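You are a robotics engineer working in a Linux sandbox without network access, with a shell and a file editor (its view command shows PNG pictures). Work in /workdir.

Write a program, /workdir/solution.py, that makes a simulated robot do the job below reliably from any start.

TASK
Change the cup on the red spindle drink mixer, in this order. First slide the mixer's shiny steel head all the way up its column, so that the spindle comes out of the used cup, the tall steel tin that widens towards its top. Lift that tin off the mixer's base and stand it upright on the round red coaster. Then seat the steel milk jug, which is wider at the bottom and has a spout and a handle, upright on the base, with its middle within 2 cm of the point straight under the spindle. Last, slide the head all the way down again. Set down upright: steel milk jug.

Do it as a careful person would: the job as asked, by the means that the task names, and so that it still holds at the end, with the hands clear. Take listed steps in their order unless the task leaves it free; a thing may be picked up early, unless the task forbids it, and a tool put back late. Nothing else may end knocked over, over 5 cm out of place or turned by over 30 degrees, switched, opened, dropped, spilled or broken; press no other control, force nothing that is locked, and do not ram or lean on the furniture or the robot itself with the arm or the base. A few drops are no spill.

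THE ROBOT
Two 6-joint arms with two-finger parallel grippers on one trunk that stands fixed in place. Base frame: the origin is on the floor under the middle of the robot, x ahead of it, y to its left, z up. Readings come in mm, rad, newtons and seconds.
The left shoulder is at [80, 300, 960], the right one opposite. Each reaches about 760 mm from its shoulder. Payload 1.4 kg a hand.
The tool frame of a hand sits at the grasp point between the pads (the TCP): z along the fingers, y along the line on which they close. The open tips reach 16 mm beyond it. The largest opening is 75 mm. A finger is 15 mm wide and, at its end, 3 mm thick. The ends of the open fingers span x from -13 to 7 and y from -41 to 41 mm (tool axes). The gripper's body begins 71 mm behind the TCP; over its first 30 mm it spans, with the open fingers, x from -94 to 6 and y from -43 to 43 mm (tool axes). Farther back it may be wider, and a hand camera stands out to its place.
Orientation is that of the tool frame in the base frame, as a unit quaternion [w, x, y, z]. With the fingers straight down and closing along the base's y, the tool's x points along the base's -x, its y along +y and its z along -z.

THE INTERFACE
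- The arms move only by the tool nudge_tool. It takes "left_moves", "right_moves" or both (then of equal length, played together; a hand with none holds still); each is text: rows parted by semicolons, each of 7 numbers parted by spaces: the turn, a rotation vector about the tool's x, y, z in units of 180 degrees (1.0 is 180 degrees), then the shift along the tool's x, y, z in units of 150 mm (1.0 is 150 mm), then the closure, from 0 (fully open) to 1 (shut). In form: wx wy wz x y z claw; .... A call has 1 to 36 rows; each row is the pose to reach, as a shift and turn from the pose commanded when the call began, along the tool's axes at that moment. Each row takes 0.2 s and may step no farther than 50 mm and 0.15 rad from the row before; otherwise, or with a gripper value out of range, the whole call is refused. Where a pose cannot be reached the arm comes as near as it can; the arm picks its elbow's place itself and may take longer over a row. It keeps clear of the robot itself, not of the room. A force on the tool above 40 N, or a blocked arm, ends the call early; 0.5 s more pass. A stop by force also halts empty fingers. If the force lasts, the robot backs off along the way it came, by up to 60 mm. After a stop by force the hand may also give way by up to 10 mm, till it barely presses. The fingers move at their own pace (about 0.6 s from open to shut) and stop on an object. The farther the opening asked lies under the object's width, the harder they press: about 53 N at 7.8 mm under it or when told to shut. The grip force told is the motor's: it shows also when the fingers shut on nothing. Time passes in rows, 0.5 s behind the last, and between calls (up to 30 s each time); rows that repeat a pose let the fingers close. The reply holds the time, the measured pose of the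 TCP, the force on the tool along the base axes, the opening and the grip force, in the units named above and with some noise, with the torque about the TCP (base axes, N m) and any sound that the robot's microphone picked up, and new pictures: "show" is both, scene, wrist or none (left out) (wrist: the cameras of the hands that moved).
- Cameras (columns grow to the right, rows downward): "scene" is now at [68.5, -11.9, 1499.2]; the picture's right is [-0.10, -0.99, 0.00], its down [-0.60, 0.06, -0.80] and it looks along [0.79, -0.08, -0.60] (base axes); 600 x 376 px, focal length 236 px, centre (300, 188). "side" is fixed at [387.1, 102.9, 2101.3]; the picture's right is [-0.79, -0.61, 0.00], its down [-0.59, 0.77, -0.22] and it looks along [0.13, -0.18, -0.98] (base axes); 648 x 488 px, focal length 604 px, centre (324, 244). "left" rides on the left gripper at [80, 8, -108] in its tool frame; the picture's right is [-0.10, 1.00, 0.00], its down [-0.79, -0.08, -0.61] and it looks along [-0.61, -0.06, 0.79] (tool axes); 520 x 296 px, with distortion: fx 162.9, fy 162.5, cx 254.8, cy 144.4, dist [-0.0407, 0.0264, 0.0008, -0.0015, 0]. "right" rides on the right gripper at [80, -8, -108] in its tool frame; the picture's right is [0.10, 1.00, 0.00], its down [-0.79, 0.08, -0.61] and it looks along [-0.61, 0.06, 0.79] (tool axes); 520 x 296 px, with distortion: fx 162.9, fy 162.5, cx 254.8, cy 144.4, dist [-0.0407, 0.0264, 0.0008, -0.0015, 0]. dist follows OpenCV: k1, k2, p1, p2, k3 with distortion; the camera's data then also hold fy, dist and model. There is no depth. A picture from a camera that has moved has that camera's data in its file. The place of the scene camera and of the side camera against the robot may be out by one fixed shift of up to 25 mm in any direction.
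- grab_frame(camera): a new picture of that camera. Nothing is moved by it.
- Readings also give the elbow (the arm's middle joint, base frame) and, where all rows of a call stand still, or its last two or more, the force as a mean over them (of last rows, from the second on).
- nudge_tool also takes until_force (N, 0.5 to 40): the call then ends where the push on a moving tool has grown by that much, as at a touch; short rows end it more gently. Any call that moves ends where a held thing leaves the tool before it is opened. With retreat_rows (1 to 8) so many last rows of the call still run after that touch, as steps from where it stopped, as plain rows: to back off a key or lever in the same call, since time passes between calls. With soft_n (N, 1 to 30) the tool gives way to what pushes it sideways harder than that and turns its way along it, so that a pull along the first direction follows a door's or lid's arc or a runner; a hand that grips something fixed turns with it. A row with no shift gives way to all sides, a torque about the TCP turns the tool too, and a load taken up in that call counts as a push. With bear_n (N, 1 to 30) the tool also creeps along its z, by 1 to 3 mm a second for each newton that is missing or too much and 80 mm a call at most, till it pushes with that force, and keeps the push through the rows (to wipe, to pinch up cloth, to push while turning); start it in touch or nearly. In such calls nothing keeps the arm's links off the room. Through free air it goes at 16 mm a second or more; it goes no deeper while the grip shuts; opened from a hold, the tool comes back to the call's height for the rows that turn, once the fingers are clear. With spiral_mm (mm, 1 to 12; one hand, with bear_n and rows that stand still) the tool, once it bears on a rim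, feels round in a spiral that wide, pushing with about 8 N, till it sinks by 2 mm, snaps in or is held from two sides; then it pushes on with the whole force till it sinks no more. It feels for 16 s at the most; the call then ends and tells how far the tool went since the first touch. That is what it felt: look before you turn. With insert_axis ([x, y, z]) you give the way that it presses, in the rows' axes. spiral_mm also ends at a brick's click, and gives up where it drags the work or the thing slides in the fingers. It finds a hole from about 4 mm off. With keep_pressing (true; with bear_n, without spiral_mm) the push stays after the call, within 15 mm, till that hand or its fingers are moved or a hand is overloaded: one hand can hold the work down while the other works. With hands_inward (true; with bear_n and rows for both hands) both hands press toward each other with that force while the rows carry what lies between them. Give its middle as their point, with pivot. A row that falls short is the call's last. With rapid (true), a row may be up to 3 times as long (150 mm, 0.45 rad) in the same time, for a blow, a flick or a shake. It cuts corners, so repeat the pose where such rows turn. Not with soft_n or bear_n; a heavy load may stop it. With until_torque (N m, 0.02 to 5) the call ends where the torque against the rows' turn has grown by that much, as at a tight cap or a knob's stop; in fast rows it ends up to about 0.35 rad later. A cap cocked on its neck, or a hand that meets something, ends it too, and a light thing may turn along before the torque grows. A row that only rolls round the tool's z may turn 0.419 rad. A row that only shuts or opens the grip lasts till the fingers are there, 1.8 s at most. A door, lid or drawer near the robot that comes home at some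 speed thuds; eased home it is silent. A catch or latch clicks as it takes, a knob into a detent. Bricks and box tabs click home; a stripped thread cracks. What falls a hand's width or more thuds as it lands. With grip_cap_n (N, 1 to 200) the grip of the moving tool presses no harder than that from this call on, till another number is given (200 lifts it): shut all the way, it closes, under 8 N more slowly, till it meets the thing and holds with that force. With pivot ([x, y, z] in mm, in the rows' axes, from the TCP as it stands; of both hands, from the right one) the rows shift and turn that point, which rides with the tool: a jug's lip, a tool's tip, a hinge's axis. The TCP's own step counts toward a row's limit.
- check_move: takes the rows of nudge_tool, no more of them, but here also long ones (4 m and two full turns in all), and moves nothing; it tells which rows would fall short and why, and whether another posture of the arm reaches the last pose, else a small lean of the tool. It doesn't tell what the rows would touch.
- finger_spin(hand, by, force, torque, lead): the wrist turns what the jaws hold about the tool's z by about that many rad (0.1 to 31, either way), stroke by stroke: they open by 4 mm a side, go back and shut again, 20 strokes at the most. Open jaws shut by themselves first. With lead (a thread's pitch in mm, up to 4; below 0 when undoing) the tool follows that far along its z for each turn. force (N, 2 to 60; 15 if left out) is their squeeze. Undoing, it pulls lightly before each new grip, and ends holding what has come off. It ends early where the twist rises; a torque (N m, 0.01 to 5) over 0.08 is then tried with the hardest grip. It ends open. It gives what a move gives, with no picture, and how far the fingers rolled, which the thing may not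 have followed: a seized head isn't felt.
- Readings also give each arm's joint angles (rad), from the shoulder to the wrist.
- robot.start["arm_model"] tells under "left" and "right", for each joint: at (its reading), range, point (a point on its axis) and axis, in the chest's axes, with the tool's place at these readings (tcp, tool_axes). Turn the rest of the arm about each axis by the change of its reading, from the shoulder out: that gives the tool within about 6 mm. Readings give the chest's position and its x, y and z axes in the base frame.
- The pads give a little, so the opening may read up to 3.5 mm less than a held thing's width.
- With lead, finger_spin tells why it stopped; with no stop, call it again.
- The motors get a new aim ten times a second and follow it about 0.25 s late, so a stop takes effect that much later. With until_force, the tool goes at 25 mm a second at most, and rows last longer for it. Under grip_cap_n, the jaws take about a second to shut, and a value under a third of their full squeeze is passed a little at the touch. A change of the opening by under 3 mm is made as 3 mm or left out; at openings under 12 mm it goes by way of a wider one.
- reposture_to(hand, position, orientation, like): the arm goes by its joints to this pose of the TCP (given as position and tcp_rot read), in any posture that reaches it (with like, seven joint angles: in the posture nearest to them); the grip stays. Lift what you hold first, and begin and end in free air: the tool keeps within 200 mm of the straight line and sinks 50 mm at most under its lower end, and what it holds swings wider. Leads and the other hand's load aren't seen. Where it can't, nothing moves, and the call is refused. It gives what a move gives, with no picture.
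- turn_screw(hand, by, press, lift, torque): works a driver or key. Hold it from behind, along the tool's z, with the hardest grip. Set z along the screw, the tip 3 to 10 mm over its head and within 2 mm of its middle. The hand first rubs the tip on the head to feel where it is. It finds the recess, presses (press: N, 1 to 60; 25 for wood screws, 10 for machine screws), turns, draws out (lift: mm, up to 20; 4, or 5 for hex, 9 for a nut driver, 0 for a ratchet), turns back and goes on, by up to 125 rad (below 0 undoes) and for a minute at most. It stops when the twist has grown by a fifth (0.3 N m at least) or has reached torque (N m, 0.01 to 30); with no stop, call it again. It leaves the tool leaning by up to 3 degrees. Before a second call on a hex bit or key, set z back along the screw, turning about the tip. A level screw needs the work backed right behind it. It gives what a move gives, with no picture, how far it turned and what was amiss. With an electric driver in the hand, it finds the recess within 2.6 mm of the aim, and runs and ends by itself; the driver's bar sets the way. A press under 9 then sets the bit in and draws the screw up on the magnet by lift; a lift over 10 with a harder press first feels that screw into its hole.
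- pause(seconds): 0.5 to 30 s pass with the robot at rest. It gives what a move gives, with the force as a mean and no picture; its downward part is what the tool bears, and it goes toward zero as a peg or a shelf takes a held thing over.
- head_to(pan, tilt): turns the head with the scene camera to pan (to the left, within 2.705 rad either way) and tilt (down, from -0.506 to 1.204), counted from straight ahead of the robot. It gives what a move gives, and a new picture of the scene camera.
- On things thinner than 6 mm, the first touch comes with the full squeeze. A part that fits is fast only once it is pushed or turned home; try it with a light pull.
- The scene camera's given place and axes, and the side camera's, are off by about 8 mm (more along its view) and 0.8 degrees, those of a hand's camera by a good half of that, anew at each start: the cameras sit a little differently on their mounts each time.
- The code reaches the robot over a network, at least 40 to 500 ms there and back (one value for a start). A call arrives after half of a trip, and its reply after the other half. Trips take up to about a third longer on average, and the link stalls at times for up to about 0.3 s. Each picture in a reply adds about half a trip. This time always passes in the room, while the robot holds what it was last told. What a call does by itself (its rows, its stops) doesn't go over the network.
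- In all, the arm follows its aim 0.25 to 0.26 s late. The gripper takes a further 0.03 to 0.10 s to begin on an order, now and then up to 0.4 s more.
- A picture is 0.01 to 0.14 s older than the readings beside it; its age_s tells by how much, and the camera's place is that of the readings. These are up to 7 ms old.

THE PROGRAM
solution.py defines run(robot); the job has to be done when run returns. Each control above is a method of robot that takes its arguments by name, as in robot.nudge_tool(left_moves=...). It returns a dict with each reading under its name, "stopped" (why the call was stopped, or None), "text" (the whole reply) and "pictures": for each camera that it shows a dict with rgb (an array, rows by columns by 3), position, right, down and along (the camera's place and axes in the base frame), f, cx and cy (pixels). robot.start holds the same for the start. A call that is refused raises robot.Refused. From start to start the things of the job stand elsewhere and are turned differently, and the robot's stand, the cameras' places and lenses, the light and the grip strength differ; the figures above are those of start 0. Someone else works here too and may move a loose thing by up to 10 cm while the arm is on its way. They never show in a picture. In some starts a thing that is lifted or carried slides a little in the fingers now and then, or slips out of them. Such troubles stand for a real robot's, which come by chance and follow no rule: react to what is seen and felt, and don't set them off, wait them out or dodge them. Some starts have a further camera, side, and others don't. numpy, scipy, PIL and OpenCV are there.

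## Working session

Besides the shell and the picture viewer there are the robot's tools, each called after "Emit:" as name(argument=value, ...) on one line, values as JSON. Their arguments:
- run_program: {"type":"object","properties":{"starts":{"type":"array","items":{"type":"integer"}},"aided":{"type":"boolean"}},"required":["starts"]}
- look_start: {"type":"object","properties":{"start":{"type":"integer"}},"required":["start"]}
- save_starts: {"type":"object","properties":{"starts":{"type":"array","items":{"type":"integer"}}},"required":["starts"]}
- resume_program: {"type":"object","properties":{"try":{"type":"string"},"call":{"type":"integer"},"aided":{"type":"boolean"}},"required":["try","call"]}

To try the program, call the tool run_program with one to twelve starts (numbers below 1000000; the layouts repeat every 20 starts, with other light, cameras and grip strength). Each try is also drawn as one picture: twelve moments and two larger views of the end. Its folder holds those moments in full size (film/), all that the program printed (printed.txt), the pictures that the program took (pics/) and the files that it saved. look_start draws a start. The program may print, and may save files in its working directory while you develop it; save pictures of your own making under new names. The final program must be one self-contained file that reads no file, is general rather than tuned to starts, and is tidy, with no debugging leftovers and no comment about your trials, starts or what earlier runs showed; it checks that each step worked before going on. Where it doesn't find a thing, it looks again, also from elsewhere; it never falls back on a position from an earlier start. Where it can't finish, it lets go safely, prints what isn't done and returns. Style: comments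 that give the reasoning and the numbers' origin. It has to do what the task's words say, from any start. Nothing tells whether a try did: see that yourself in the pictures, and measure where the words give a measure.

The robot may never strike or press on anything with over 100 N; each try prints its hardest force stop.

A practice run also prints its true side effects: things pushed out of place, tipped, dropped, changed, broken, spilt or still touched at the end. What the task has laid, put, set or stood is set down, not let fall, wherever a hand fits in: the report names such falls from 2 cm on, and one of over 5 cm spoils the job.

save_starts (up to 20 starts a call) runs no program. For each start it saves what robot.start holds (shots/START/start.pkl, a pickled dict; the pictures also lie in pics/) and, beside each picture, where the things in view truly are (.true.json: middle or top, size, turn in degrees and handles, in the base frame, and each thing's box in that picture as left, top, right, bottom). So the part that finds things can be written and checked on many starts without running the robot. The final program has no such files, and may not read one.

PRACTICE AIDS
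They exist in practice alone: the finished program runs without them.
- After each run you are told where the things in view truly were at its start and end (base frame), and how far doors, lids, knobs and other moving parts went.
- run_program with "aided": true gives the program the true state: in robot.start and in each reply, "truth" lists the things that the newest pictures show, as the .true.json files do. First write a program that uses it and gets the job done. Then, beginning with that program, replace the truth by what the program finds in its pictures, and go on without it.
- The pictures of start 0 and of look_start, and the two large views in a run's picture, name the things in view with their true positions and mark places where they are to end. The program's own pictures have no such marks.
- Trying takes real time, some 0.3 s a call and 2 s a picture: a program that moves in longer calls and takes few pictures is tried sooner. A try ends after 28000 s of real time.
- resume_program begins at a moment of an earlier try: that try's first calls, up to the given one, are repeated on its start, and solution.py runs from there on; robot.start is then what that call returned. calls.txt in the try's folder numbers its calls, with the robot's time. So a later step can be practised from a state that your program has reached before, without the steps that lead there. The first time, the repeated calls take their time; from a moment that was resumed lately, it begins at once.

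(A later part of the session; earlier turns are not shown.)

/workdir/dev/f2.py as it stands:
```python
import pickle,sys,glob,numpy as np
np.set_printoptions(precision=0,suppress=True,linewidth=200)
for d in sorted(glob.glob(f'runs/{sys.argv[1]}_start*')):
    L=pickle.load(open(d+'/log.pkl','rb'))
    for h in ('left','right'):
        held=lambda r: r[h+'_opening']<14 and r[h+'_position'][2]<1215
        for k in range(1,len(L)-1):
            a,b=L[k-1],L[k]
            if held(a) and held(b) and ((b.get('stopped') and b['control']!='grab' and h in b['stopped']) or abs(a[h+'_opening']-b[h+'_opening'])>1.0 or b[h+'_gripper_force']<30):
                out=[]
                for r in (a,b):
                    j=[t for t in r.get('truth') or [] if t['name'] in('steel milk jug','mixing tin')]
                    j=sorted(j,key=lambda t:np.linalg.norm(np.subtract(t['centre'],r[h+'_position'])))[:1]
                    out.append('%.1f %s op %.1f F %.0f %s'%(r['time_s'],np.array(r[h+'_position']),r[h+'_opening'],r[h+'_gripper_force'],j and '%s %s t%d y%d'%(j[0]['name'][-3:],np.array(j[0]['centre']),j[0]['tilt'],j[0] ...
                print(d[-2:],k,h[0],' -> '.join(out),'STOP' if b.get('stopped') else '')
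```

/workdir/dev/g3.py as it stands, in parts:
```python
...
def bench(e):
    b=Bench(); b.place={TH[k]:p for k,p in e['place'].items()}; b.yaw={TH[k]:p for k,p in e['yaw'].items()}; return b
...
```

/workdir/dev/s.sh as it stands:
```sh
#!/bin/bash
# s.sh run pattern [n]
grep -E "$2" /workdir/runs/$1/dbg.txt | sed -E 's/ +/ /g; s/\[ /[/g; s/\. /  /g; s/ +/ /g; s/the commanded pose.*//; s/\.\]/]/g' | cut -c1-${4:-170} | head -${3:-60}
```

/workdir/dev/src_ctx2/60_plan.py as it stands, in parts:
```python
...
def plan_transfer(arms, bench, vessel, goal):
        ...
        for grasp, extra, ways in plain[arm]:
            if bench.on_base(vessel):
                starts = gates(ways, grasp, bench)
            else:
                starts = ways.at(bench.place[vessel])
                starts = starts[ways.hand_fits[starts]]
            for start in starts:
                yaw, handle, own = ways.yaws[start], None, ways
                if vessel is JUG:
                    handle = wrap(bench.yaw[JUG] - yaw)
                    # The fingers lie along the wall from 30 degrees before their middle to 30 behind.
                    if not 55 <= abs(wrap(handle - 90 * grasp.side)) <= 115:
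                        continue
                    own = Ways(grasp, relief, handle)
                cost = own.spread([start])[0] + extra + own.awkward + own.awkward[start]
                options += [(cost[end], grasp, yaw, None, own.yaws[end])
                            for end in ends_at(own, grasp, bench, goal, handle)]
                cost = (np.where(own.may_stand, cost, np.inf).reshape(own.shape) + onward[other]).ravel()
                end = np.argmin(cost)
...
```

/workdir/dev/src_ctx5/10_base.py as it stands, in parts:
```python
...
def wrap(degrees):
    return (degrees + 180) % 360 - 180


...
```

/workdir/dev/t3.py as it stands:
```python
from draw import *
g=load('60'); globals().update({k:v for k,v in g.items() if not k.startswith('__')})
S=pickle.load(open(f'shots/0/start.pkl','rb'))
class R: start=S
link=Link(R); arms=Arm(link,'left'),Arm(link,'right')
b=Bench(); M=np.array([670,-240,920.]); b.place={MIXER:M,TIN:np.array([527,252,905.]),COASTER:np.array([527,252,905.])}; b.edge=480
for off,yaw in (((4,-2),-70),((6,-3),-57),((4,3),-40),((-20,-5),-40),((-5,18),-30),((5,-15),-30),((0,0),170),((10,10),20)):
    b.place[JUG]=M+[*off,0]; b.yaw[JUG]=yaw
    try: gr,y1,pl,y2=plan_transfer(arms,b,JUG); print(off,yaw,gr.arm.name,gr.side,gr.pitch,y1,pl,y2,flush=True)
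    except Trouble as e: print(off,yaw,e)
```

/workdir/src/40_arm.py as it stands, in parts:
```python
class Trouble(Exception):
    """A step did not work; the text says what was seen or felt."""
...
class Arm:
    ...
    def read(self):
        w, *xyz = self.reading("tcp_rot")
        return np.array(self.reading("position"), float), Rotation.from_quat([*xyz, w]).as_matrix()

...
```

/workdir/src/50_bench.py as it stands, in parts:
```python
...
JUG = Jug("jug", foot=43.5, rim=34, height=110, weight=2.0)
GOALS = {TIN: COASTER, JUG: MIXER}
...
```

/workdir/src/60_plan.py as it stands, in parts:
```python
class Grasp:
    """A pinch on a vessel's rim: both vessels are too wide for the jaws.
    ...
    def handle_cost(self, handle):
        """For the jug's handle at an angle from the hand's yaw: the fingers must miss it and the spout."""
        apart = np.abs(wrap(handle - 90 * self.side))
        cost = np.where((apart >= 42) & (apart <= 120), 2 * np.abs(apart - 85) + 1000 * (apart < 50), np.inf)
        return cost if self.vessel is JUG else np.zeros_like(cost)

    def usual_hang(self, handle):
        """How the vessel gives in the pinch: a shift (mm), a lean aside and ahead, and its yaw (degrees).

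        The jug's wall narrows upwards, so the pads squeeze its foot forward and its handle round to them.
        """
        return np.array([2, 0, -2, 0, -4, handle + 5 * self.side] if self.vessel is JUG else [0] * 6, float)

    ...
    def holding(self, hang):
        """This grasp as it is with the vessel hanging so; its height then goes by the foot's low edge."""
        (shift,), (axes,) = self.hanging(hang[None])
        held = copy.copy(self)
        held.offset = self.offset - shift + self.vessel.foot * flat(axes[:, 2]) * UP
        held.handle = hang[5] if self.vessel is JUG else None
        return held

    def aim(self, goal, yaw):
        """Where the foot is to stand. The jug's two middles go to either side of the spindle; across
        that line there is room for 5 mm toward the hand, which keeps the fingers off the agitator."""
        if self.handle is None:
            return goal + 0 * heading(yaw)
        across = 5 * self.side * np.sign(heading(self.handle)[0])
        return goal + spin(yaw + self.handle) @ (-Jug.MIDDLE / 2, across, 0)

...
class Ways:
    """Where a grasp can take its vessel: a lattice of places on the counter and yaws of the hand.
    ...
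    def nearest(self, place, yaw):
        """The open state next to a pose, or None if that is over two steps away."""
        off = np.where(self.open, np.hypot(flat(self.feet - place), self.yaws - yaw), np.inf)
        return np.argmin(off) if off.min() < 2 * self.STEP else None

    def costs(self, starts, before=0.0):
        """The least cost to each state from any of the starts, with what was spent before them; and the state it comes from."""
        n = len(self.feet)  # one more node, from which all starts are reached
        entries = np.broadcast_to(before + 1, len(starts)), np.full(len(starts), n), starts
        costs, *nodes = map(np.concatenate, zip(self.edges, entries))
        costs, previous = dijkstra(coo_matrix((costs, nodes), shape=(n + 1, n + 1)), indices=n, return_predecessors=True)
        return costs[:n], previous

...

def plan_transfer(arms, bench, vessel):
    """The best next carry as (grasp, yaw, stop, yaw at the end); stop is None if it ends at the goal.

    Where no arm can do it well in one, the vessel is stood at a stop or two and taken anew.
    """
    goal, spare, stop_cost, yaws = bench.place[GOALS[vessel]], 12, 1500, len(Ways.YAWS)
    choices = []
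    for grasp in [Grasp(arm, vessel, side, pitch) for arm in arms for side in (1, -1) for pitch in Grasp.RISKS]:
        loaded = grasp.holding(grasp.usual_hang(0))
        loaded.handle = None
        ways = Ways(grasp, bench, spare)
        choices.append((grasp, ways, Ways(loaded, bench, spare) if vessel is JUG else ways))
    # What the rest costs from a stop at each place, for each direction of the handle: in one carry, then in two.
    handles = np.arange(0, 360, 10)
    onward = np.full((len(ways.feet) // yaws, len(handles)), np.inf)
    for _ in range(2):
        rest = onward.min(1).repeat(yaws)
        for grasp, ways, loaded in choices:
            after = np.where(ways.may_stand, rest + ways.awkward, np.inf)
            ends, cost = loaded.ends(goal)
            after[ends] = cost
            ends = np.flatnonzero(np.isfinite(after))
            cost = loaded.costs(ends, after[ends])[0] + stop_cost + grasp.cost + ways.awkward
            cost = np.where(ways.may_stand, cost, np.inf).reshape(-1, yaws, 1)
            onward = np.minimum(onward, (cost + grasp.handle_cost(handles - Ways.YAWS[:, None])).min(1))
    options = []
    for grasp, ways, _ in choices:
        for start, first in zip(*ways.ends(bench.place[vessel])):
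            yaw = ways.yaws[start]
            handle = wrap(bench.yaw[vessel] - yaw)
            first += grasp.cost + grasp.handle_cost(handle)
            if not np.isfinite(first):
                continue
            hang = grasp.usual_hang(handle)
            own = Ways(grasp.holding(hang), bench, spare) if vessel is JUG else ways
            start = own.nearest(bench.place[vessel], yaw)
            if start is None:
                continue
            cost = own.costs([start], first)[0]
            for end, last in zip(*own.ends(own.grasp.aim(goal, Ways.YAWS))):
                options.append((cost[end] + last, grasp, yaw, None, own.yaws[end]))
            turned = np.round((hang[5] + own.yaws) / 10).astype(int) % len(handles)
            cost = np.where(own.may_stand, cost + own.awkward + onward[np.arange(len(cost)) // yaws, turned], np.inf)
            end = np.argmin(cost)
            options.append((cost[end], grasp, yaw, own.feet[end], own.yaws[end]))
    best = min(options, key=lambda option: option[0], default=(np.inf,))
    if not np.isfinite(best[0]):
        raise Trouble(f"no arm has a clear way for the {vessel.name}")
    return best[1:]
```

```bash
cd /workdir; python3 - <<'EOF'
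s=open('src/60_plan.py').read()
a=s.index("def plan_transfer(")
s=s[:a]+'''def plan_transfer(arms, bench, vessel):
    """The best next carry as (grasp, yaw, stop, yaw at the end); stop is None if it ends at the goal.

    Where no arm can do it well in one, the vessel is stood at a stop or two and taken anew.
    """
    place, goal, spare, stop_cost, yaws = bench.place[vessel], bench.place[GOALS[vessel]], 12, 1500, len(Ways.YAWS)
    choices = []
    for grasp in [Grasp(arm, vessel, side, pitch) for arm in arms for side in (1, -1) for pitch in Grasp.RISKS]:
        loaded = grasp.holding(grasp.usual_hang(0))
        loaded.handle = None
        choices.append((grasp, Ways(loaded, bench, spare)))
    # What the rest costs from a stop at each place, for each direction of the handle: in one carry, then in two.
    handles = np.arange(0, 360, 10)
    onward = np.full((len(choices[0][1].feet) // yaws, len(handles)), np.inf)
    for _ in range(2):
        rest, starts = onward.min(1).repeat(yaws), []
        for grasp, ways in choices:
            after = np.where(ways.may_stand, rest + ways.awkward, np.inf)
            ends, cost = ways.ends(goal)
            after[ends] = cost
            ends = np.flatnonzero(np.isfinite(after))
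            to_go = ways.costs(ends, after[ends])[0]
            cost = np.where(ways.may_stand, to_go + stop_cost + grasp.cost + ways.awkward, np.inf).reshape(-1, yaws, 1)
            onward = np.minimum(onward, (cost + grasp.handle_cost(handles - Ways.YAWS[:, None])).min(1))
            for start, first in zip(*ways.ends(place)):
                first += grasp.cost + grasp.handle_cost(bench.yaw[vessel] - ways.yaws[start])
                starts.append((first + to_go[start], first, grasp, ways.yaws[start]))
    # So far the handle took no room. The starts that look best are now worked out with it.
    best = (np.inf,)
    for guess, first, grasp, yaw in sorted(starts, key=lambda start: start[0]):
        if not guess < best[0] + 1000:
            break
        hang = grasp.usual_hang(wrap(bench.yaw[vessel] - yaw))
        ways = Ways(grasp.holding(hang), bench, spare)
        start = ways.nearest(place, yaw)
        if start is None:
            continue
        cost = ways.costs([start], first)[0]
        options = [(cost[end] + last, grasp, yaw, None, ways.yaws[end])
                   for end, last in zip(*ways.ends(ways.grasp.aim(goal, Ways.YAWS)))]
        turned = np.round((hang[5] + ways.yaws) / 10).astype(int) % len(handles)
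        cost = np.where(ways.may_stand, cost + ways.awkward + onward[np.arange(len(cost)) // yaws, turned], np.inf)
        end = np.argmin(cost)
        best = min(best, *options, (cost[end], grasp, yaw, ways.feet[end], ways.yaws[end]), key=lambda option: option[0])
    if not np.isfinite(best[0]):
        raise Trouble(f"no arm has a clear way for the {vessel.name}")
    return best[1:]
'''
open('src/60_plan.py','w').write(s)
EOF
dev/build.sh; python3 dev/t3.py & python3 dev/t2.py 0 3 10 14; wait;  python3 dev/f2.py 018 | cut -c1-170 | grep -E 'STOP|t[0-9][0-9]'; for s in 72 75 77 81; do echo == $s; dev/s.sh 018_start$s '!!' 8 200; done
```

```text
(4, -2) -70 no arm has a clear way for the jug
(6, -3) -57 right -1 25 -20.0 None -10.0
(4, 3) -40 right -1 25 -20.0 None -10.0
0 M[ 670. -140.] J[518.  72.] C[617. 191.] | tin r-1 p25 20>30 [535. -50.] n10 h40 9s | tin l-1 p25 -30>-10  n21 h59 9s | jug r-1 p25 30>10  n16 h40 7s
(-20, -5) -40 right -1 25 0.0 None 0.0
(-5, 18) -30 right -1 25 -10.0 None 0.0
(5, -15) -30 right -1 25 10.0 None 10.0
(0, 0) 170 right -1 25 20.0 None 20.0
3 M[ 670. -240.] J[578.  44.] C[535. 252.] | tin r-1 p25 0>20 [ 520. -105.] n11 h40 11s | tin l+1 p35 -40>-10  n25 h130 10s | jug r-1 p25 20>10  n20 h40 7s
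(10, 10) 20 right 1 25 -20.0 None 0.0
10 M[ 670. -290.] J[ 585. -137.] C[578. 238.] | tin r-1 p35 0>30 [535.  -5.] n27 h130 10s | tin l+1 p45 -30>-10  n17 h25 13s | jug r-1 p25 10>0  n11 h40 8s
14 M[ 720. -190.] J[568.  67.] C[607. 223.] | tin r-1 p20 10>20 [ 585. -100.] n10 h40 7s | tin l+1 p25 -30>-10  n23 h130 7s | jug r-1 p25 20>10  n18 h40 8s
81 94 l 235.7 [ 671.  130. 1037.] op 8.2 F 56 tin [647.  92. 982.] t3 y-25 -> 240.2 [ 658.  238. 1040.] op 6.2 F 56 tin [661. 192. 986.] t10 y4 
== 72
231.0 82 !! MOVED steel milk jug [78 24 0] yaw -5.0 tilt 0 L [-278.6 417.4 161.5] R [-48.2 -31.2 133.7]
231.0 83 !! TROUBLE in align the right hand's camera doesn't show the jug where it stood
351.2 131 !! TROUBLE in run from close by, the jug isn't under the spindle
471.0 180 !! call nudge_tool None ['heard: thud']
== 75
245.9 103 !! TROUBLE in refine the hand's camera doesn't show the tin where it should stand
406.5 163 !! call nudge_tool None ['heard: thud']
== 77
 99.4 35 !! MOVED mixing tin [-8 -29 0] yaw 0.0 tilt 0 L [-328.1 552.8 118.2] R [-37 -48.6 100.4]
 99.4 36 !! TROUBLE in align the right hand's camera doesn't show the tin where it stood
307.5 130 !! call nudge_tool None ['heard: thud']
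== 81
335.3 121 !! MOVED steel milk jug [31 -68 0] yaw 0.0 tilt 0 L [-245.9 319.8 153.6] R [-24.4 -41 113.5]
335.3 122 !! MOVED steel milk jug [5 -10 0] yaw 0.0 tilt 0 L [-562 17 -955] R [-562 17 -955]
335.3 122 !! TROUBLE in align the right hand's camera doesn't show the jug where it stood
```

```bash
cd /workdir; python3 - <<'EOF'
def sub(f,a,b,n=1):
    s=open(f).read()
    assert s.count(a)==n,(f,a,s.count(a))
    open(f,'w').write(s.replace(a,b))
f='src/60_plan.py'
sub(f,'''        loaded = grasp.holding(grasp.usual_hang(0))
        loaded.handle = None
        choices.append((grasp, Ways(loaded, bench, spare)))
''','''        ways, loaded = Ways(grasp, bench, spare), grasp.holding(grasp.usual_hang(0))
        loaded.handle = None
        choices.append((grasp, ways, Ways(loaded, bench, spare) if vessel is JUG else ways))
''')
sub(f,"len(choices[0][1].feet)","len(ways.feet)")
sub(f,"        for grasp, ways in choices:\n","        for grasp, ways, loaded in choices:\n")
sub(f,"ends, cost = ways.ends(goal)","ends, cost = loaded.ends(goal)")
sub(f,"to_go = ways.costs(ends","to_go = loaded.costs(ends")
sub(f,"starts.append((first + to_go[start], first, grasp, ways.yaws[start]))","starts.append((first + to_go[start - yaws * len(ways.YS) * 0], first, grasp, ways, ways.yaws[start]))")
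sub(f,"to_go[start - yaws * len(ways.YS) * 0]","to_go[start]")
sub(f,"for guess, first, grasp, yaw in sorted","for guess, first, grasp, ways, yaw in sorted")
sub(f,"        ways = Ways(grasp.holding(hang), bench, spare)\n","        if vessel is JUG:\n            ways = Ways(grasp.holding(hang), bench, spare)\n")
sub(f,"        if not guess < best[0] + 1000:\n            break\n","        if guess > best[0] + 1000 or np.isinf(first):\n            continue\n")
EOF
dev/build.sh; python3 dev/t3.py & python3 dev/t2.py 0 3 10 14; wait; dev/s.sh 018_start75 '^2[3-6]' 30 190
```

```text
(4, -2) -70 right -1 25 -30.0 None -10.0
(6, -3) -57 right -1 20 -20.0 None -10.0
0 M[ 670. -140.] J[518.  72.] C[617. 191.] | tin r-1 p25 20>30 [535. -50.] n10 h40 7s | tin l-1 p25 -30>-10  n21 h59 6s | jug r-1 p25 30>10  n16 h40 12s
(4, 3) -40 right -1 25 -20.0 None -10.0
(-20, -5) -40 right -1 25 0.0 None 0.0
3 M[ 670. -240.] J[578.  44.] C[535. 252.] | tin r-1 p25 0>20 [ 520. -105.] n11 h40 5s | tin l+1 p35 -40>-10  n25 h130 5s | jug r-1 p25 20>10  n20 h40 12s
(-5, 18) -30 right -1 25 -20.0 None -10.0
(5, -15) -30 right -1 25 10.0 None 10.0
10 M[ 670. -290.] J[ 585. -137.] C[578. 238.] | tin r-1 p35 0>30 [535.  -5.] n27 h130 6s | tin l+1 p45 -30>-10  n17 h25 7s | jug r-1 p25 10>0  n11 h40 11s
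(0, 0) 170 right -1 20 20.0 None 20.0
(10, 10) 20 right 1 25 -20.0 None 0.0
14 M[ 720. -190.] J[568.  67.] C[607. 223.] | tin r-1 p20 10>20 [ 585. -100.] n10 h40 5s | tin l+1 p25 -30>-10  n23 h130 5s | jug r-1 p25 20>10  n18 h40 10s
231.9 93 check_hold foot [550.7 237.8 916.7] op 6.8 trim [1.1 -0.4 -5.7] T[553 234 921] tilt 2 yaw 49.0
231.9 93 AIM [550.5 237.1 905 ] true goal [550 237 905]
233.1 94 check_hold foot [548.9 237.2 911 ] op 6.8 trim [1.1 -0.4 -5.7] T[552 234 915] tilt 2 yaw 49.0
234.3 95 check_hold foot [549.4 237.2 906 ] op 6.8 trim [1.1 -0.4 -5.7] T[552 234 909] tilt 2 yaw 49.0
235.5 96 check_hold foot [549.5 237 902.2] op 6.8 trim [1.1 -0.4 -5.7] T[553 234 906] tilt 2 yaw 49.0
236.7 97 check_hold foot [552.7 237.3 900.5] op 6.8 trim [1.1 -0.4 -5.7] T[555 234 904] tilt 2 yaw 49.0
237.9 98 check_hold foot [557.2 237.8 900.1] op 6.8 trim [1.1 -0.4 -5.7] T[559 234 904] tilt 1 yaw 49.0
240.9 100 grip 28.0 27.6 0.1 T[559 232 905] tilt 0 yaw 49.0 T[599 71 900] tilt 0 yaw 0.0
243.9 101 let_go foot [500.7 248.4 952.8] op 27.6 trim [0 0 0] T[559 232 905] tilt 0 yaw 49.0
245.9 103 find tin 45 [545.7 247.7 905 ] yaw 0 0.11 err [-28.8 5.3 0 ] T[559 232 905] tilt 0 yaw 49.0
245.9 103 !! TROUBLE in refine the hand's camera doesn't show the tin where it should stand
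251.0 106 find tin 0 [577 243 905] yaw 0 0.36 err [2.5 0.6 0 ] T[559 232 905] tilt 0 yaw 49.0
251.0 106 SURVEY frame [15.5 10.4 0 ] yaw -0.8 lift 120 tin [577 243] e[2.5 0.6] jug [611.5 81 ] e[-3 -0.4] coaster [566 247.5] e[0.5 0.1] jugyaw -3
251.0 106 PLAN jug right -1 25 30.0 None -10.0
```

```bash
cd /workdir; ls; wc -l src/*; cat dev/build.sh
```

```text
__pycache__
dev
pics
runs
shots
solution.py
src
start0
   69 src/10_base.py
  131 src/20_view.py
  213 src/30_shapes.py
  269 src/40_arm.py
  196 src/50_bench.py
  253 src/60_plan.py
  150 src/70_lookout.py
  237 src/75_steps.py
   84 src/79_job.py
 1602 total
#!/bin/bash
# build.sh [extra files]
cd /workdir; cat src/*.py "$@" > solution.py; python3 -m py_compile solution.py
```

```bash
cd /workdir; cat src/10_base* src/20_view* src/30_shapes*
```

```text
import copy

import cv2
import numpy as np
from scipy.optimize import least_squares
from scipy.sparse import coo_matrix
from scipy.sparse.csgraph import dijkstra
from scipy.spatial.transform import Rotation

UP = np.array([0.0, 0.0, 1.0])


def unit(v):
    v = np.asarray(v, float)
    return v / np.linalg.norm(v, axis=-1, keepdims=True)


def turn(rotvec):
    return Rotation.from_rotvec(rotvec).as_matrix()


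def turn_between(a, b):
    """Rotation vector (base axes) that takes orientation a to b."""
    return Rotation.from_matrix(b @ a.T).as_rotvec()


def heading(degrees):
    """Level unit vector, counted from straight ahead to the left."""
    a = np.radians(degrees)
    return np.stack([np.cos(a), np.sin(a), 0 * a], -1)


def spin(degrees):
    """Rotation about the plumb line; for an array of angles, one each."""
    return turn(np.radians(degrees)[..., None] * UP)


def flat(v):
    """Level length of a vector."""
    return np.hypot(v[..., 0], v[..., 1])


def bearing(v):
    return np.degrees(np.arctan2(v[..., 1], v[..., 0]))


def wrap(degrees):
    return (degrees + 180) % 360 - 180


def attitude(yaw, pitch, roll=0.0):
    """Tool axes for fingers that point along yaw and pitch degrees down.

    With no roll they close level and the hand's camera hangs underneath.
    """
    z = np.cos(np.radians(pitch)) * heading(yaw) - np.sin(np.radians(pitch)) * UP
    y = heading(yaw + 90)
    return np.column_stack([np.cross(y, z), y, z]) @ turn(UP * np.radians(roll))


def grid(*axes):
    """All combinations of the given values, one a row."""
    return np.stack(np.meshgrid(*axes, indexing="ij"), -1).reshape(-1, len(axes)).astype(float)


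def span(half, step):
    n = int(round(half / step))
    return np.arange(-n, n + 1) * float(step)


class View:
    """A picture with its camera, and the picture's edges."""

    def __init__(self, picture):
        self.rgb = np.ascontiguousarray(picture["rgb"], np.uint8)
        self.eye = np.array(picture["position"], float)
        self.axes = np.array([picture[k] for k in ("right", "down", "along")], float)
        self.f = np.array([picture["f"], picture.get("fy", picture["f"])], float)
        # The camera's data count from the picture's corner, arrays from the first pixel's middle.
        self.centre = np.array([picture["cx"], picture["cy"]], float) - 0.5
        self.dist = np.array(picture.get("dist", np.zeros(5)), float)
        self.hidden = np.zeros(self.rgb.shape[:2], np.uint8)
        self._fields = {}

    def project(self, points):
        """Pixels of points; those behind or far beside the camera land off the picture."""
        c = (points - self.eye) @ self.axes.T
        depth = np.maximum(c[..., 2], 1e-3)
        x, y = np.clip(c[..., 0] / depth, -3, 3), np.clip(c[..., 1] / depth, -3, 3)
        if self.dist.any():
            k1, k2, p1, p2, k3 = self.dist
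            rr = x * x + y * y
            gain = 1 + rr * (k1 + rr * (k2 + rr * k3))
            x, y = (x * gain + 2 * p1 * x * y + p2 * (rr + 2 * x * x),
                    y * gain + p1 * (rr + 2 * y * y) + 2 * p2 * x * y)
        return np.stack([x, y], -1) * self.f + self.centre

    def rays(self, pixels):
        slopes = ((np.asarray(pixels, float) - self.centre) / self.f).reshape(-1, 1, 2)
        slopes = cv2.undistortPoints(slopes, np.eye(3), self.dist)[:, 0]
        return np.column_stack([slopes, np.ones(len(slopes))]) @ self.axes

    def sample(self, image, pixels):
        """Values of an image of the picture's size at pixels; zero off it."""
        listed = pixels.reshape(-1, 2).astype(np.float32)
        rows = np.pad(listed, ((0, -len(listed) % 1024), (0, 0))).reshape(-1, 1024, 2)
        values = cv2.remap(image, rows, None, cv2.INTER_LINEAR)
        values = values.reshape((-1,) + image.shape[2:])[:len(listed)]
        return values.reshape(pixels.shape[:-1] + image.shape[2:])

    def without(self, *clouds):
        """This view with the hull of each cloud of points left out."""
        view = copy.copy(self)
        mask = np.zeros_like(self.hidden)
        for cloud in clouds:
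            cv2.fillConvexPoly(mask, cv2.convexHull(self.project(cloud).astype(np.int32)), 1)
        view.hidden, view._fields = self.hidden | cv2.dilate(mask, np.ones((7, 7), np.uint8)), {}
        return view

    def edges(self, blur):
        """Edge direction as a doubled angle (cos, sin), of length 1 on any clear edge.

        Steel mirrors its surroundings, so neither the sign nor the size of
        the contrast along its outline is known; only the direction counts.
        """
        if ("edge", blur) not in self._fields:
            smooth = cv2.GaussianBlur(self.rgb.astype(np.float32), (0, 0), 0.7)
            gx = cv2.Sobel(smooth, cv2.CV_32F, 1, 0) / 8
            gy = cv2.Sobel(smooth, cv2.CV_32F, 0, 1) / 8
            xx, yy, xy = (gx * gx).mean(2), (gy * gy).mean(2), (gx * gy).mean(2)
            # Slopes under 3 grey levels a pixel are grain and the stone's mottle.
            scale = cv2.dilate(xx + yy, np.ones((3, 3))) + 3.0 ** 2
            field = np.dstack([xx - yy, 2 * xy]) / scale[..., None]
            field[self.hidden > 0] = 0
            self._fields["edge", blur] = cv2.GaussianBlur(field, (0, 0), blur) if blur else field
        return self._fields["edge", blur]

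    def redness(self):
        """1 on red paint, 0 on all else: under warm light the stone's (R-G)/(R+G) stays below 0.2."""
        red, green, blue = np.moveaxis(cv2.GaussianBlur(self.rgb.astype(np.float32), (0, 0), 0.7), -1, 0)
        other = np.maximum(green, blue)
        return np.clip(((red - other) / (red + other + 10) - 0.2) / 0.15, 0, 1)

    def red_slopes(self, blur):
        """Which way it gets redder; of length 1 on the border of red paint."""
        if ("red", blur) not in self._fields:
            red = cv2.GaussianBlur(self.redness(), (0, 0), 1.0 + blur)
            field = np.dstack([cv2.Sobel(red, cv2.CV_32F, 1, 0), cv2.Sobel(red, cv2.CV_32F, 0, 1)])
            field[self.hidden > 0] = 0
            self._fields["red", blur] = field * np.float32((1.0 + blur) * 3.1 / 8)
        return self._fields["red", blur]

    def match(self, points, tangents, blur=0, red=False):
        """For each outline point: 1 on an edge that runs with it, -1 on one across it.

        With red, half of that goes by whether red lies to the tangent's left.
        Also tells which of the points are in sight.
        """
        pixels = self.project(points)
        d = self.project(points + tangents) - pixels
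        dx, dy = np.moveaxis(d / (np.linalg.norm(d, axis=-1, keepdims=True) + 1e-9), -1, 0)
        e = self.sample(self.edges(blur), pixels)
        score = e[..., 0] * (dy * dy - dx * dx) - e[..., 1] * 2 * dx * dy
        if red:
            e = self.sample(self.red_slopes(blur), pixels)
            score = (score + e[..., 0] * dy - e[..., 1] * dx) / 2
        return score, self.sample(1 - self.hidden, pixels)

    def room_turn(self, guesses):
        """Rotation vector of the room's axes as this camera has them.

        Walls, tiles and furniture are plumb and square, so most straight
        edges run along one of three axes. Gives None unless 150 pixels of
        edge bear the answer out on two axes (two fix a rotation).
        """
        grey = cv2.GaussianBlur(cv2.cvtColor(self.rgb, cv2.COLOR_RGB2GRAY), (0, 0), 0.8)
        lines = cv2.createLineSegmentDetector(scale=1.0).detect(grey)[0]
        if lines is None:
            return None
        a, b = lines[:, 0, :2], lines[:, 0, 2:]
        length = np.linalg.norm(a - b, axis=1)
        keep = (length > 12) & (self.sample(self.hidden, (a + b) / 2) == 0)
        if keep.sum() < 10:
            return None
        a, b, length = self.rays(a[keep]), self.rays(b[keep]), length[keep]
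        normal, middle = unit(np.cross(a, b)), unit(a + b)

        def misfit(rotvec):
            room = turn(rotvec)
            return np.abs(normal @ room) / np.sqrt(1.02 - (middle @ room) ** 2)

        votes = (np.exp(-(misfit(guesses).min(-1) / 0.035) ** 2) * length).sum(-1)
        best = guesses[np.argmax(votes)]
        for width in (0.03, 0.02):
            best = least_squares(lambda w: misfit(w).min(-1) * np.sqrt(length / 20), best,
                                 loss="arctan", f_scale=width).x
        off = misfit(best)
        support = [length[(off.min(1) < 0.025) & (off.argmin(1) == k)].sum() for k in range(3)]
        return best if sorted(support)[1] > 150 else None



class Shape:
    """A thing known by its outline. Sizes are in mm, measured in pictures against known places."""

    red = False

    def __init__(self, name):
        self.name = name

    def outline(self, eye):
        """Points, tangents and weights of the outline, for eyes (rows) in the thing's own axes."""
        raise NotImplementedError

    def fit(self, view, places, turns, blur=0):
        """How well the outline lies on the picture's edges, for each place and rotation matrix.

        A whole outline weighs about 100. Chance edges give up to 0.1, so that
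        is taken off; what is hidden or off the picture counts for nothing.
        """
        turns = np.broadcast_to(turns, (len(places), 3, 3))
        scores = []
        for k in range(0, len(places), 4000):  # in batches, to bound the memory
            place, back = places[k:k + 4000], turns[k:k + 4000].swapaxes(1, 2)
            points, tangents, weights = self.outline(np.einsum("nij,nj->ni", back, view.eye - place))
            match, seen = view.match(points @ back + place[:, None], tangents @ back, blur, self.red)
            scores.append(((match - 0.1 * seen) * weights).sum(-1) / 100)
        return np.concatenate(scores)


def joined(eye, *parts):
    """One outline from parts, each (points, tangents, the part's weight in all)."""
    points = [np.broadcast_to(p, (len(eye),) + p.shape[-2:]) for p, _, _ in parts]
    tangents = [np.broadcast_to(t, p.shape) for p, (_, t, _) in zip(points, parts)]
    weights = [np.broadcast_to(w / p.shape[1], p.shape[:2]) for p, (_, _, w) in zip(points, parts)]
    return np.concatenate(points, 1), np.concatenate(tangents, 1), np.concatenate(weights, 1)


def facing(eye, radius):
    """The eyes' bearing from an upright axis, and half the arc that they see of a circle round it."""
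    distance = np.hypot(eye[:, 0:1], eye[:, 1:2])
    half = np.degrees(np.arccos(np.clip(radius / distance, -0.95, 0.95)))
    return np.degrees(np.arctan2(eye[:, 1:2], eye[:, 0:1])), half


def flanks(eye, low, high, weight):
    """The two sides of an upright cone between two (radius, height)."""
    slope = (high[0] - low[0]) / (high[1] - low[1])
    toward, half = facing(eye, low[0] + slope * (eye[:, 2:] - low[1]))
    radius, z = np.linspace(low, high, 18)[1:-1].T[..., None]
    return [(radius * out + z * UP, out * slope + UP, weight / 2)
            for out in (heading(toward - half), heading(toward + half))]


def wire(corners, weight, count=16):
    """Points along a bent line."""
    corners = np.asarray(corners, float)
    at = np.linspace(0, len(corners) - 1, count + 2)[1:-1]
    steps = np.diff(corners, axis=0)[at.astype(int)]
    return corners[at.astype(int)] + steps * (at % 1)[:, None], unit(steps), weight


def tube(eye, line, radius):
    """The two sides of a round bar along a line (points, tangents, weight)."""
    points, tangents, weight = line
    aside = radius * unit(np.cross(points - eye[:, None], tangents))
    return [(points + aside, tangents, weight / 2), (points - aside, tangents, weight / 2)]


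class Vessel(Shape):
    """An open cone; it is placed by the middle of its foot."""

    def __init__(self, name, foot, rim, height, weight):
        super().__init__(name)
        self.foot, self.rim, self.height, self.weight = foot, rim, height, weight
        self.reach = max(foot, rim)

    def radius(self, z):
        return self.foot + (self.rim - self.foot) * z / self.height

    def lip(self, around):
        return self.rim * heading(around) + self.height * UP

    def hull(self):
        around = np.arange(0, 360, 20)
        return np.vstack([self.lip(around), self.foot * heading(around)])

    def parts(self, eye, flank_weight=40):
        toward, half = facing(eye, self.radius(eye[:, 2:]))
        # From below the rim its far half is hidden; the near half then counts twice.
        around = toward + np.where(eye[:, 2:] > self.height, 180.0, half) * (np.arange(40) - 19.5) / 20
        foot = toward + half * np.linspace(-0.9, 0.9, 16)
        return [(self.lip(around), self.lip(around + 1) - self.lip(around - 1), 100 - 1.5 * flank_weight),
                (self.foot * heading(foot), heading(foot + 90), flank_weight / 2),
                *flanks(eye, (self.foot, 0), (self.rim, self.height), flank_weight)]

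    def outline(self, eye):
        return joined(eye, *self.parts(eye))


class Jug(Vessel):
    """Its handle, a bent strap, points along its own x; its spout the other way."""

    HANDLE = np.array([(37, 0, 97), (56, 0, 96), (71, 0, 84), (75, 0, 72), (67, 0, 47), (57, 0, 38), (43, 0, 29)])
    STRAP, SPOUT, SPOUT_ARC = 10.0, 10.0, 48.0
    MIDDLE = 16.0  # from the body's axis to the middle of the whole, handle included

    def __init__(self, name, **sizes):
        super().__init__(name, **sizes)
        self.body = Vessel(name, **sizes)  # to search with while its yaw is unknown

    def lip(self, around):
        out = self.rim + self.SPOUT * np.maximum(1 - np.abs(wrap(around - 180)) / self.SPOUT_ARC, 0) ** 2
        return out[..., None] * heading(around) + self.height * UP

    def outline(self, eye):
        points, tangents, _ = wire(self.HANDLE, 0)
        points = np.vstack([points + (0, self.STRAP, 0), points - (0, self.STRAP, 0)])
        # The handle counts only against the background: before the body, mirror images mimic it.
        sight = eye[:, None] - points
        along = -(points[:, :2] * sight[..., :2]).sum(-1) / flat(sight) ** 2
        low, high = ((z - points[:, 2]) / (sight[..., 2] + 1e-6) for z in (0, self.height))
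        nearest = points + np.clip(along, np.minimum(low, high), np.maximum(low, high))[..., None] * sight
        clear = flat(nearest) > self.radius(nearest[..., 2]) + 2
        # The flanks mirror the counter and often vanish against it, so they count for less.
        return joined(eye, *self.parts(eye, 28), (points, np.tile(tangents, (2, 1)), 25 * clear))


class Coaster(Shape):
    """Placed by the middle of its top. A light ring parts its red into a disc and a border."""

    red = True
    RADIUS, THICK = 50.0, 5.0
    RED_RADII = 38.5, 47.5

    def outline(self, eye):
        around = np.arange(0, 360, 10)
        return joined(eye, *[(r * heading(around), heading(around + 90), 50) for r in self.RED_RADII])


class Mixer(Shape):
    """The red base and column, placed by the seat: the base's top under the spindle."""

    red = True
    BASE = (-70, 138), (-79, 79), (-20, 0)
    COLUMN = (80, 132), (-32, 32), (-8, 237)
    ROUND = 8.5

    def outline(self, eye):
        parts = []
        for box in (self.BASE, self.COLUMN):
            box = np.array(box) + (self.ROUND, -self.ROUND)
            for axis, i, j in grid(range(3), (0, 1), (0, 1)).astype(int):
                along, a, b = np.roll(np.eye(3), -axis, 0)
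                ends = box[axis][:, None] * along + (a @ box[:, i]) * a + (b @ box[:, j]) * b
                points, _, length = wire(ends, np.ptp(box[axis]) / 13, 8)
                # An edge is on the outline where the eye sees just one of its two faces.
                one, two = ((eye - points[0]) @ face > 0 for face in (a * (2 * i - 1), b * (2 * j - 1)))
                way = (one.astype(float) - two)[:, None, None] * (2 * i - 1) * (2 * j - 1) * along
                if way.any():
                    out = np.cross(way, eye[:, None] - points)
                    out /= np.linalg.norm(out, axis=-1, keepdims=True) + 1e-9
                    parts.append((points + self.ROUND * out, way, length * (one != two)[:, None]))
        return joined(eye, *parts)


class Head(Shape):
    """The mixer's steel head with its handle, placed by the seat plus its lift."""

    PROFILE = [(22, 240), (44, 262), (44, 342), (20, 365)]  # radius and height
    BAR = np.array([-70.0, 0.0, 300.0])
    BAR_HALF = 30
    TIP, AGITATOR = 46.0, 13.0  # the spindle's end: its height and its radius
    TRAVEL = 120.0

    def outline(self, eye):
        parts = []
        for low, high in zip(self.PROFILE, self.PROFILE[1:]):
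            parts += flanks(eye, low, high, np.hypot(*np.subtract(high, low)) / 2)
        bar = wire([self.BAR - (0, self.BAR_HALF, 0), self.BAR + (0, self.BAR_HALF, 0)], 30)
        return joined(eye, *parts, *tube(eye, bar, 6))


def sight_axes(view, point):
    """Axes along the line of sight, across it and up: a picture is least sure along the first."""
    along = unit(point - view.eye)
    across = unit(np.cross(UP, along))
    return np.array([along, across, np.cross(along, across)])


def climb(score, start, steps, rounds=4):
    """The best parameters near start: a pattern search that halves its steps."""
    best, steps = np.array(start, float), np.array(steps, float)
    pattern = grid(*[(0, -1, 1) if step else (0,) for step in steps])
    for _ in range(rounds):
        for _ in range(12):
            values = score(best + pattern * steps)
            k = int(np.argmax(values))
            best = best + pattern[k] * steps
            if k == 0:
                break
        steps = steps / 2
    return best, float(values[k])


def search(score, guesses, steps, blur=1.5, starts=6):
    """The best parameters and their score: the guesses are ranked on blurred edges, then refined."""
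    order = np.argsort(-score(guesses, blur))
    picks = []
    for k in order[:300]:
        if len(picks) < starts and all((np.abs(guesses[k] - p) > 2.5 * np.array(steps)).any() for p in picks):
            picks.append(guesses[k])
    return max((climb(lambda x: score(x, 0), pick, steps, 3) for pick in picks), key=lambda found: found[1])
```

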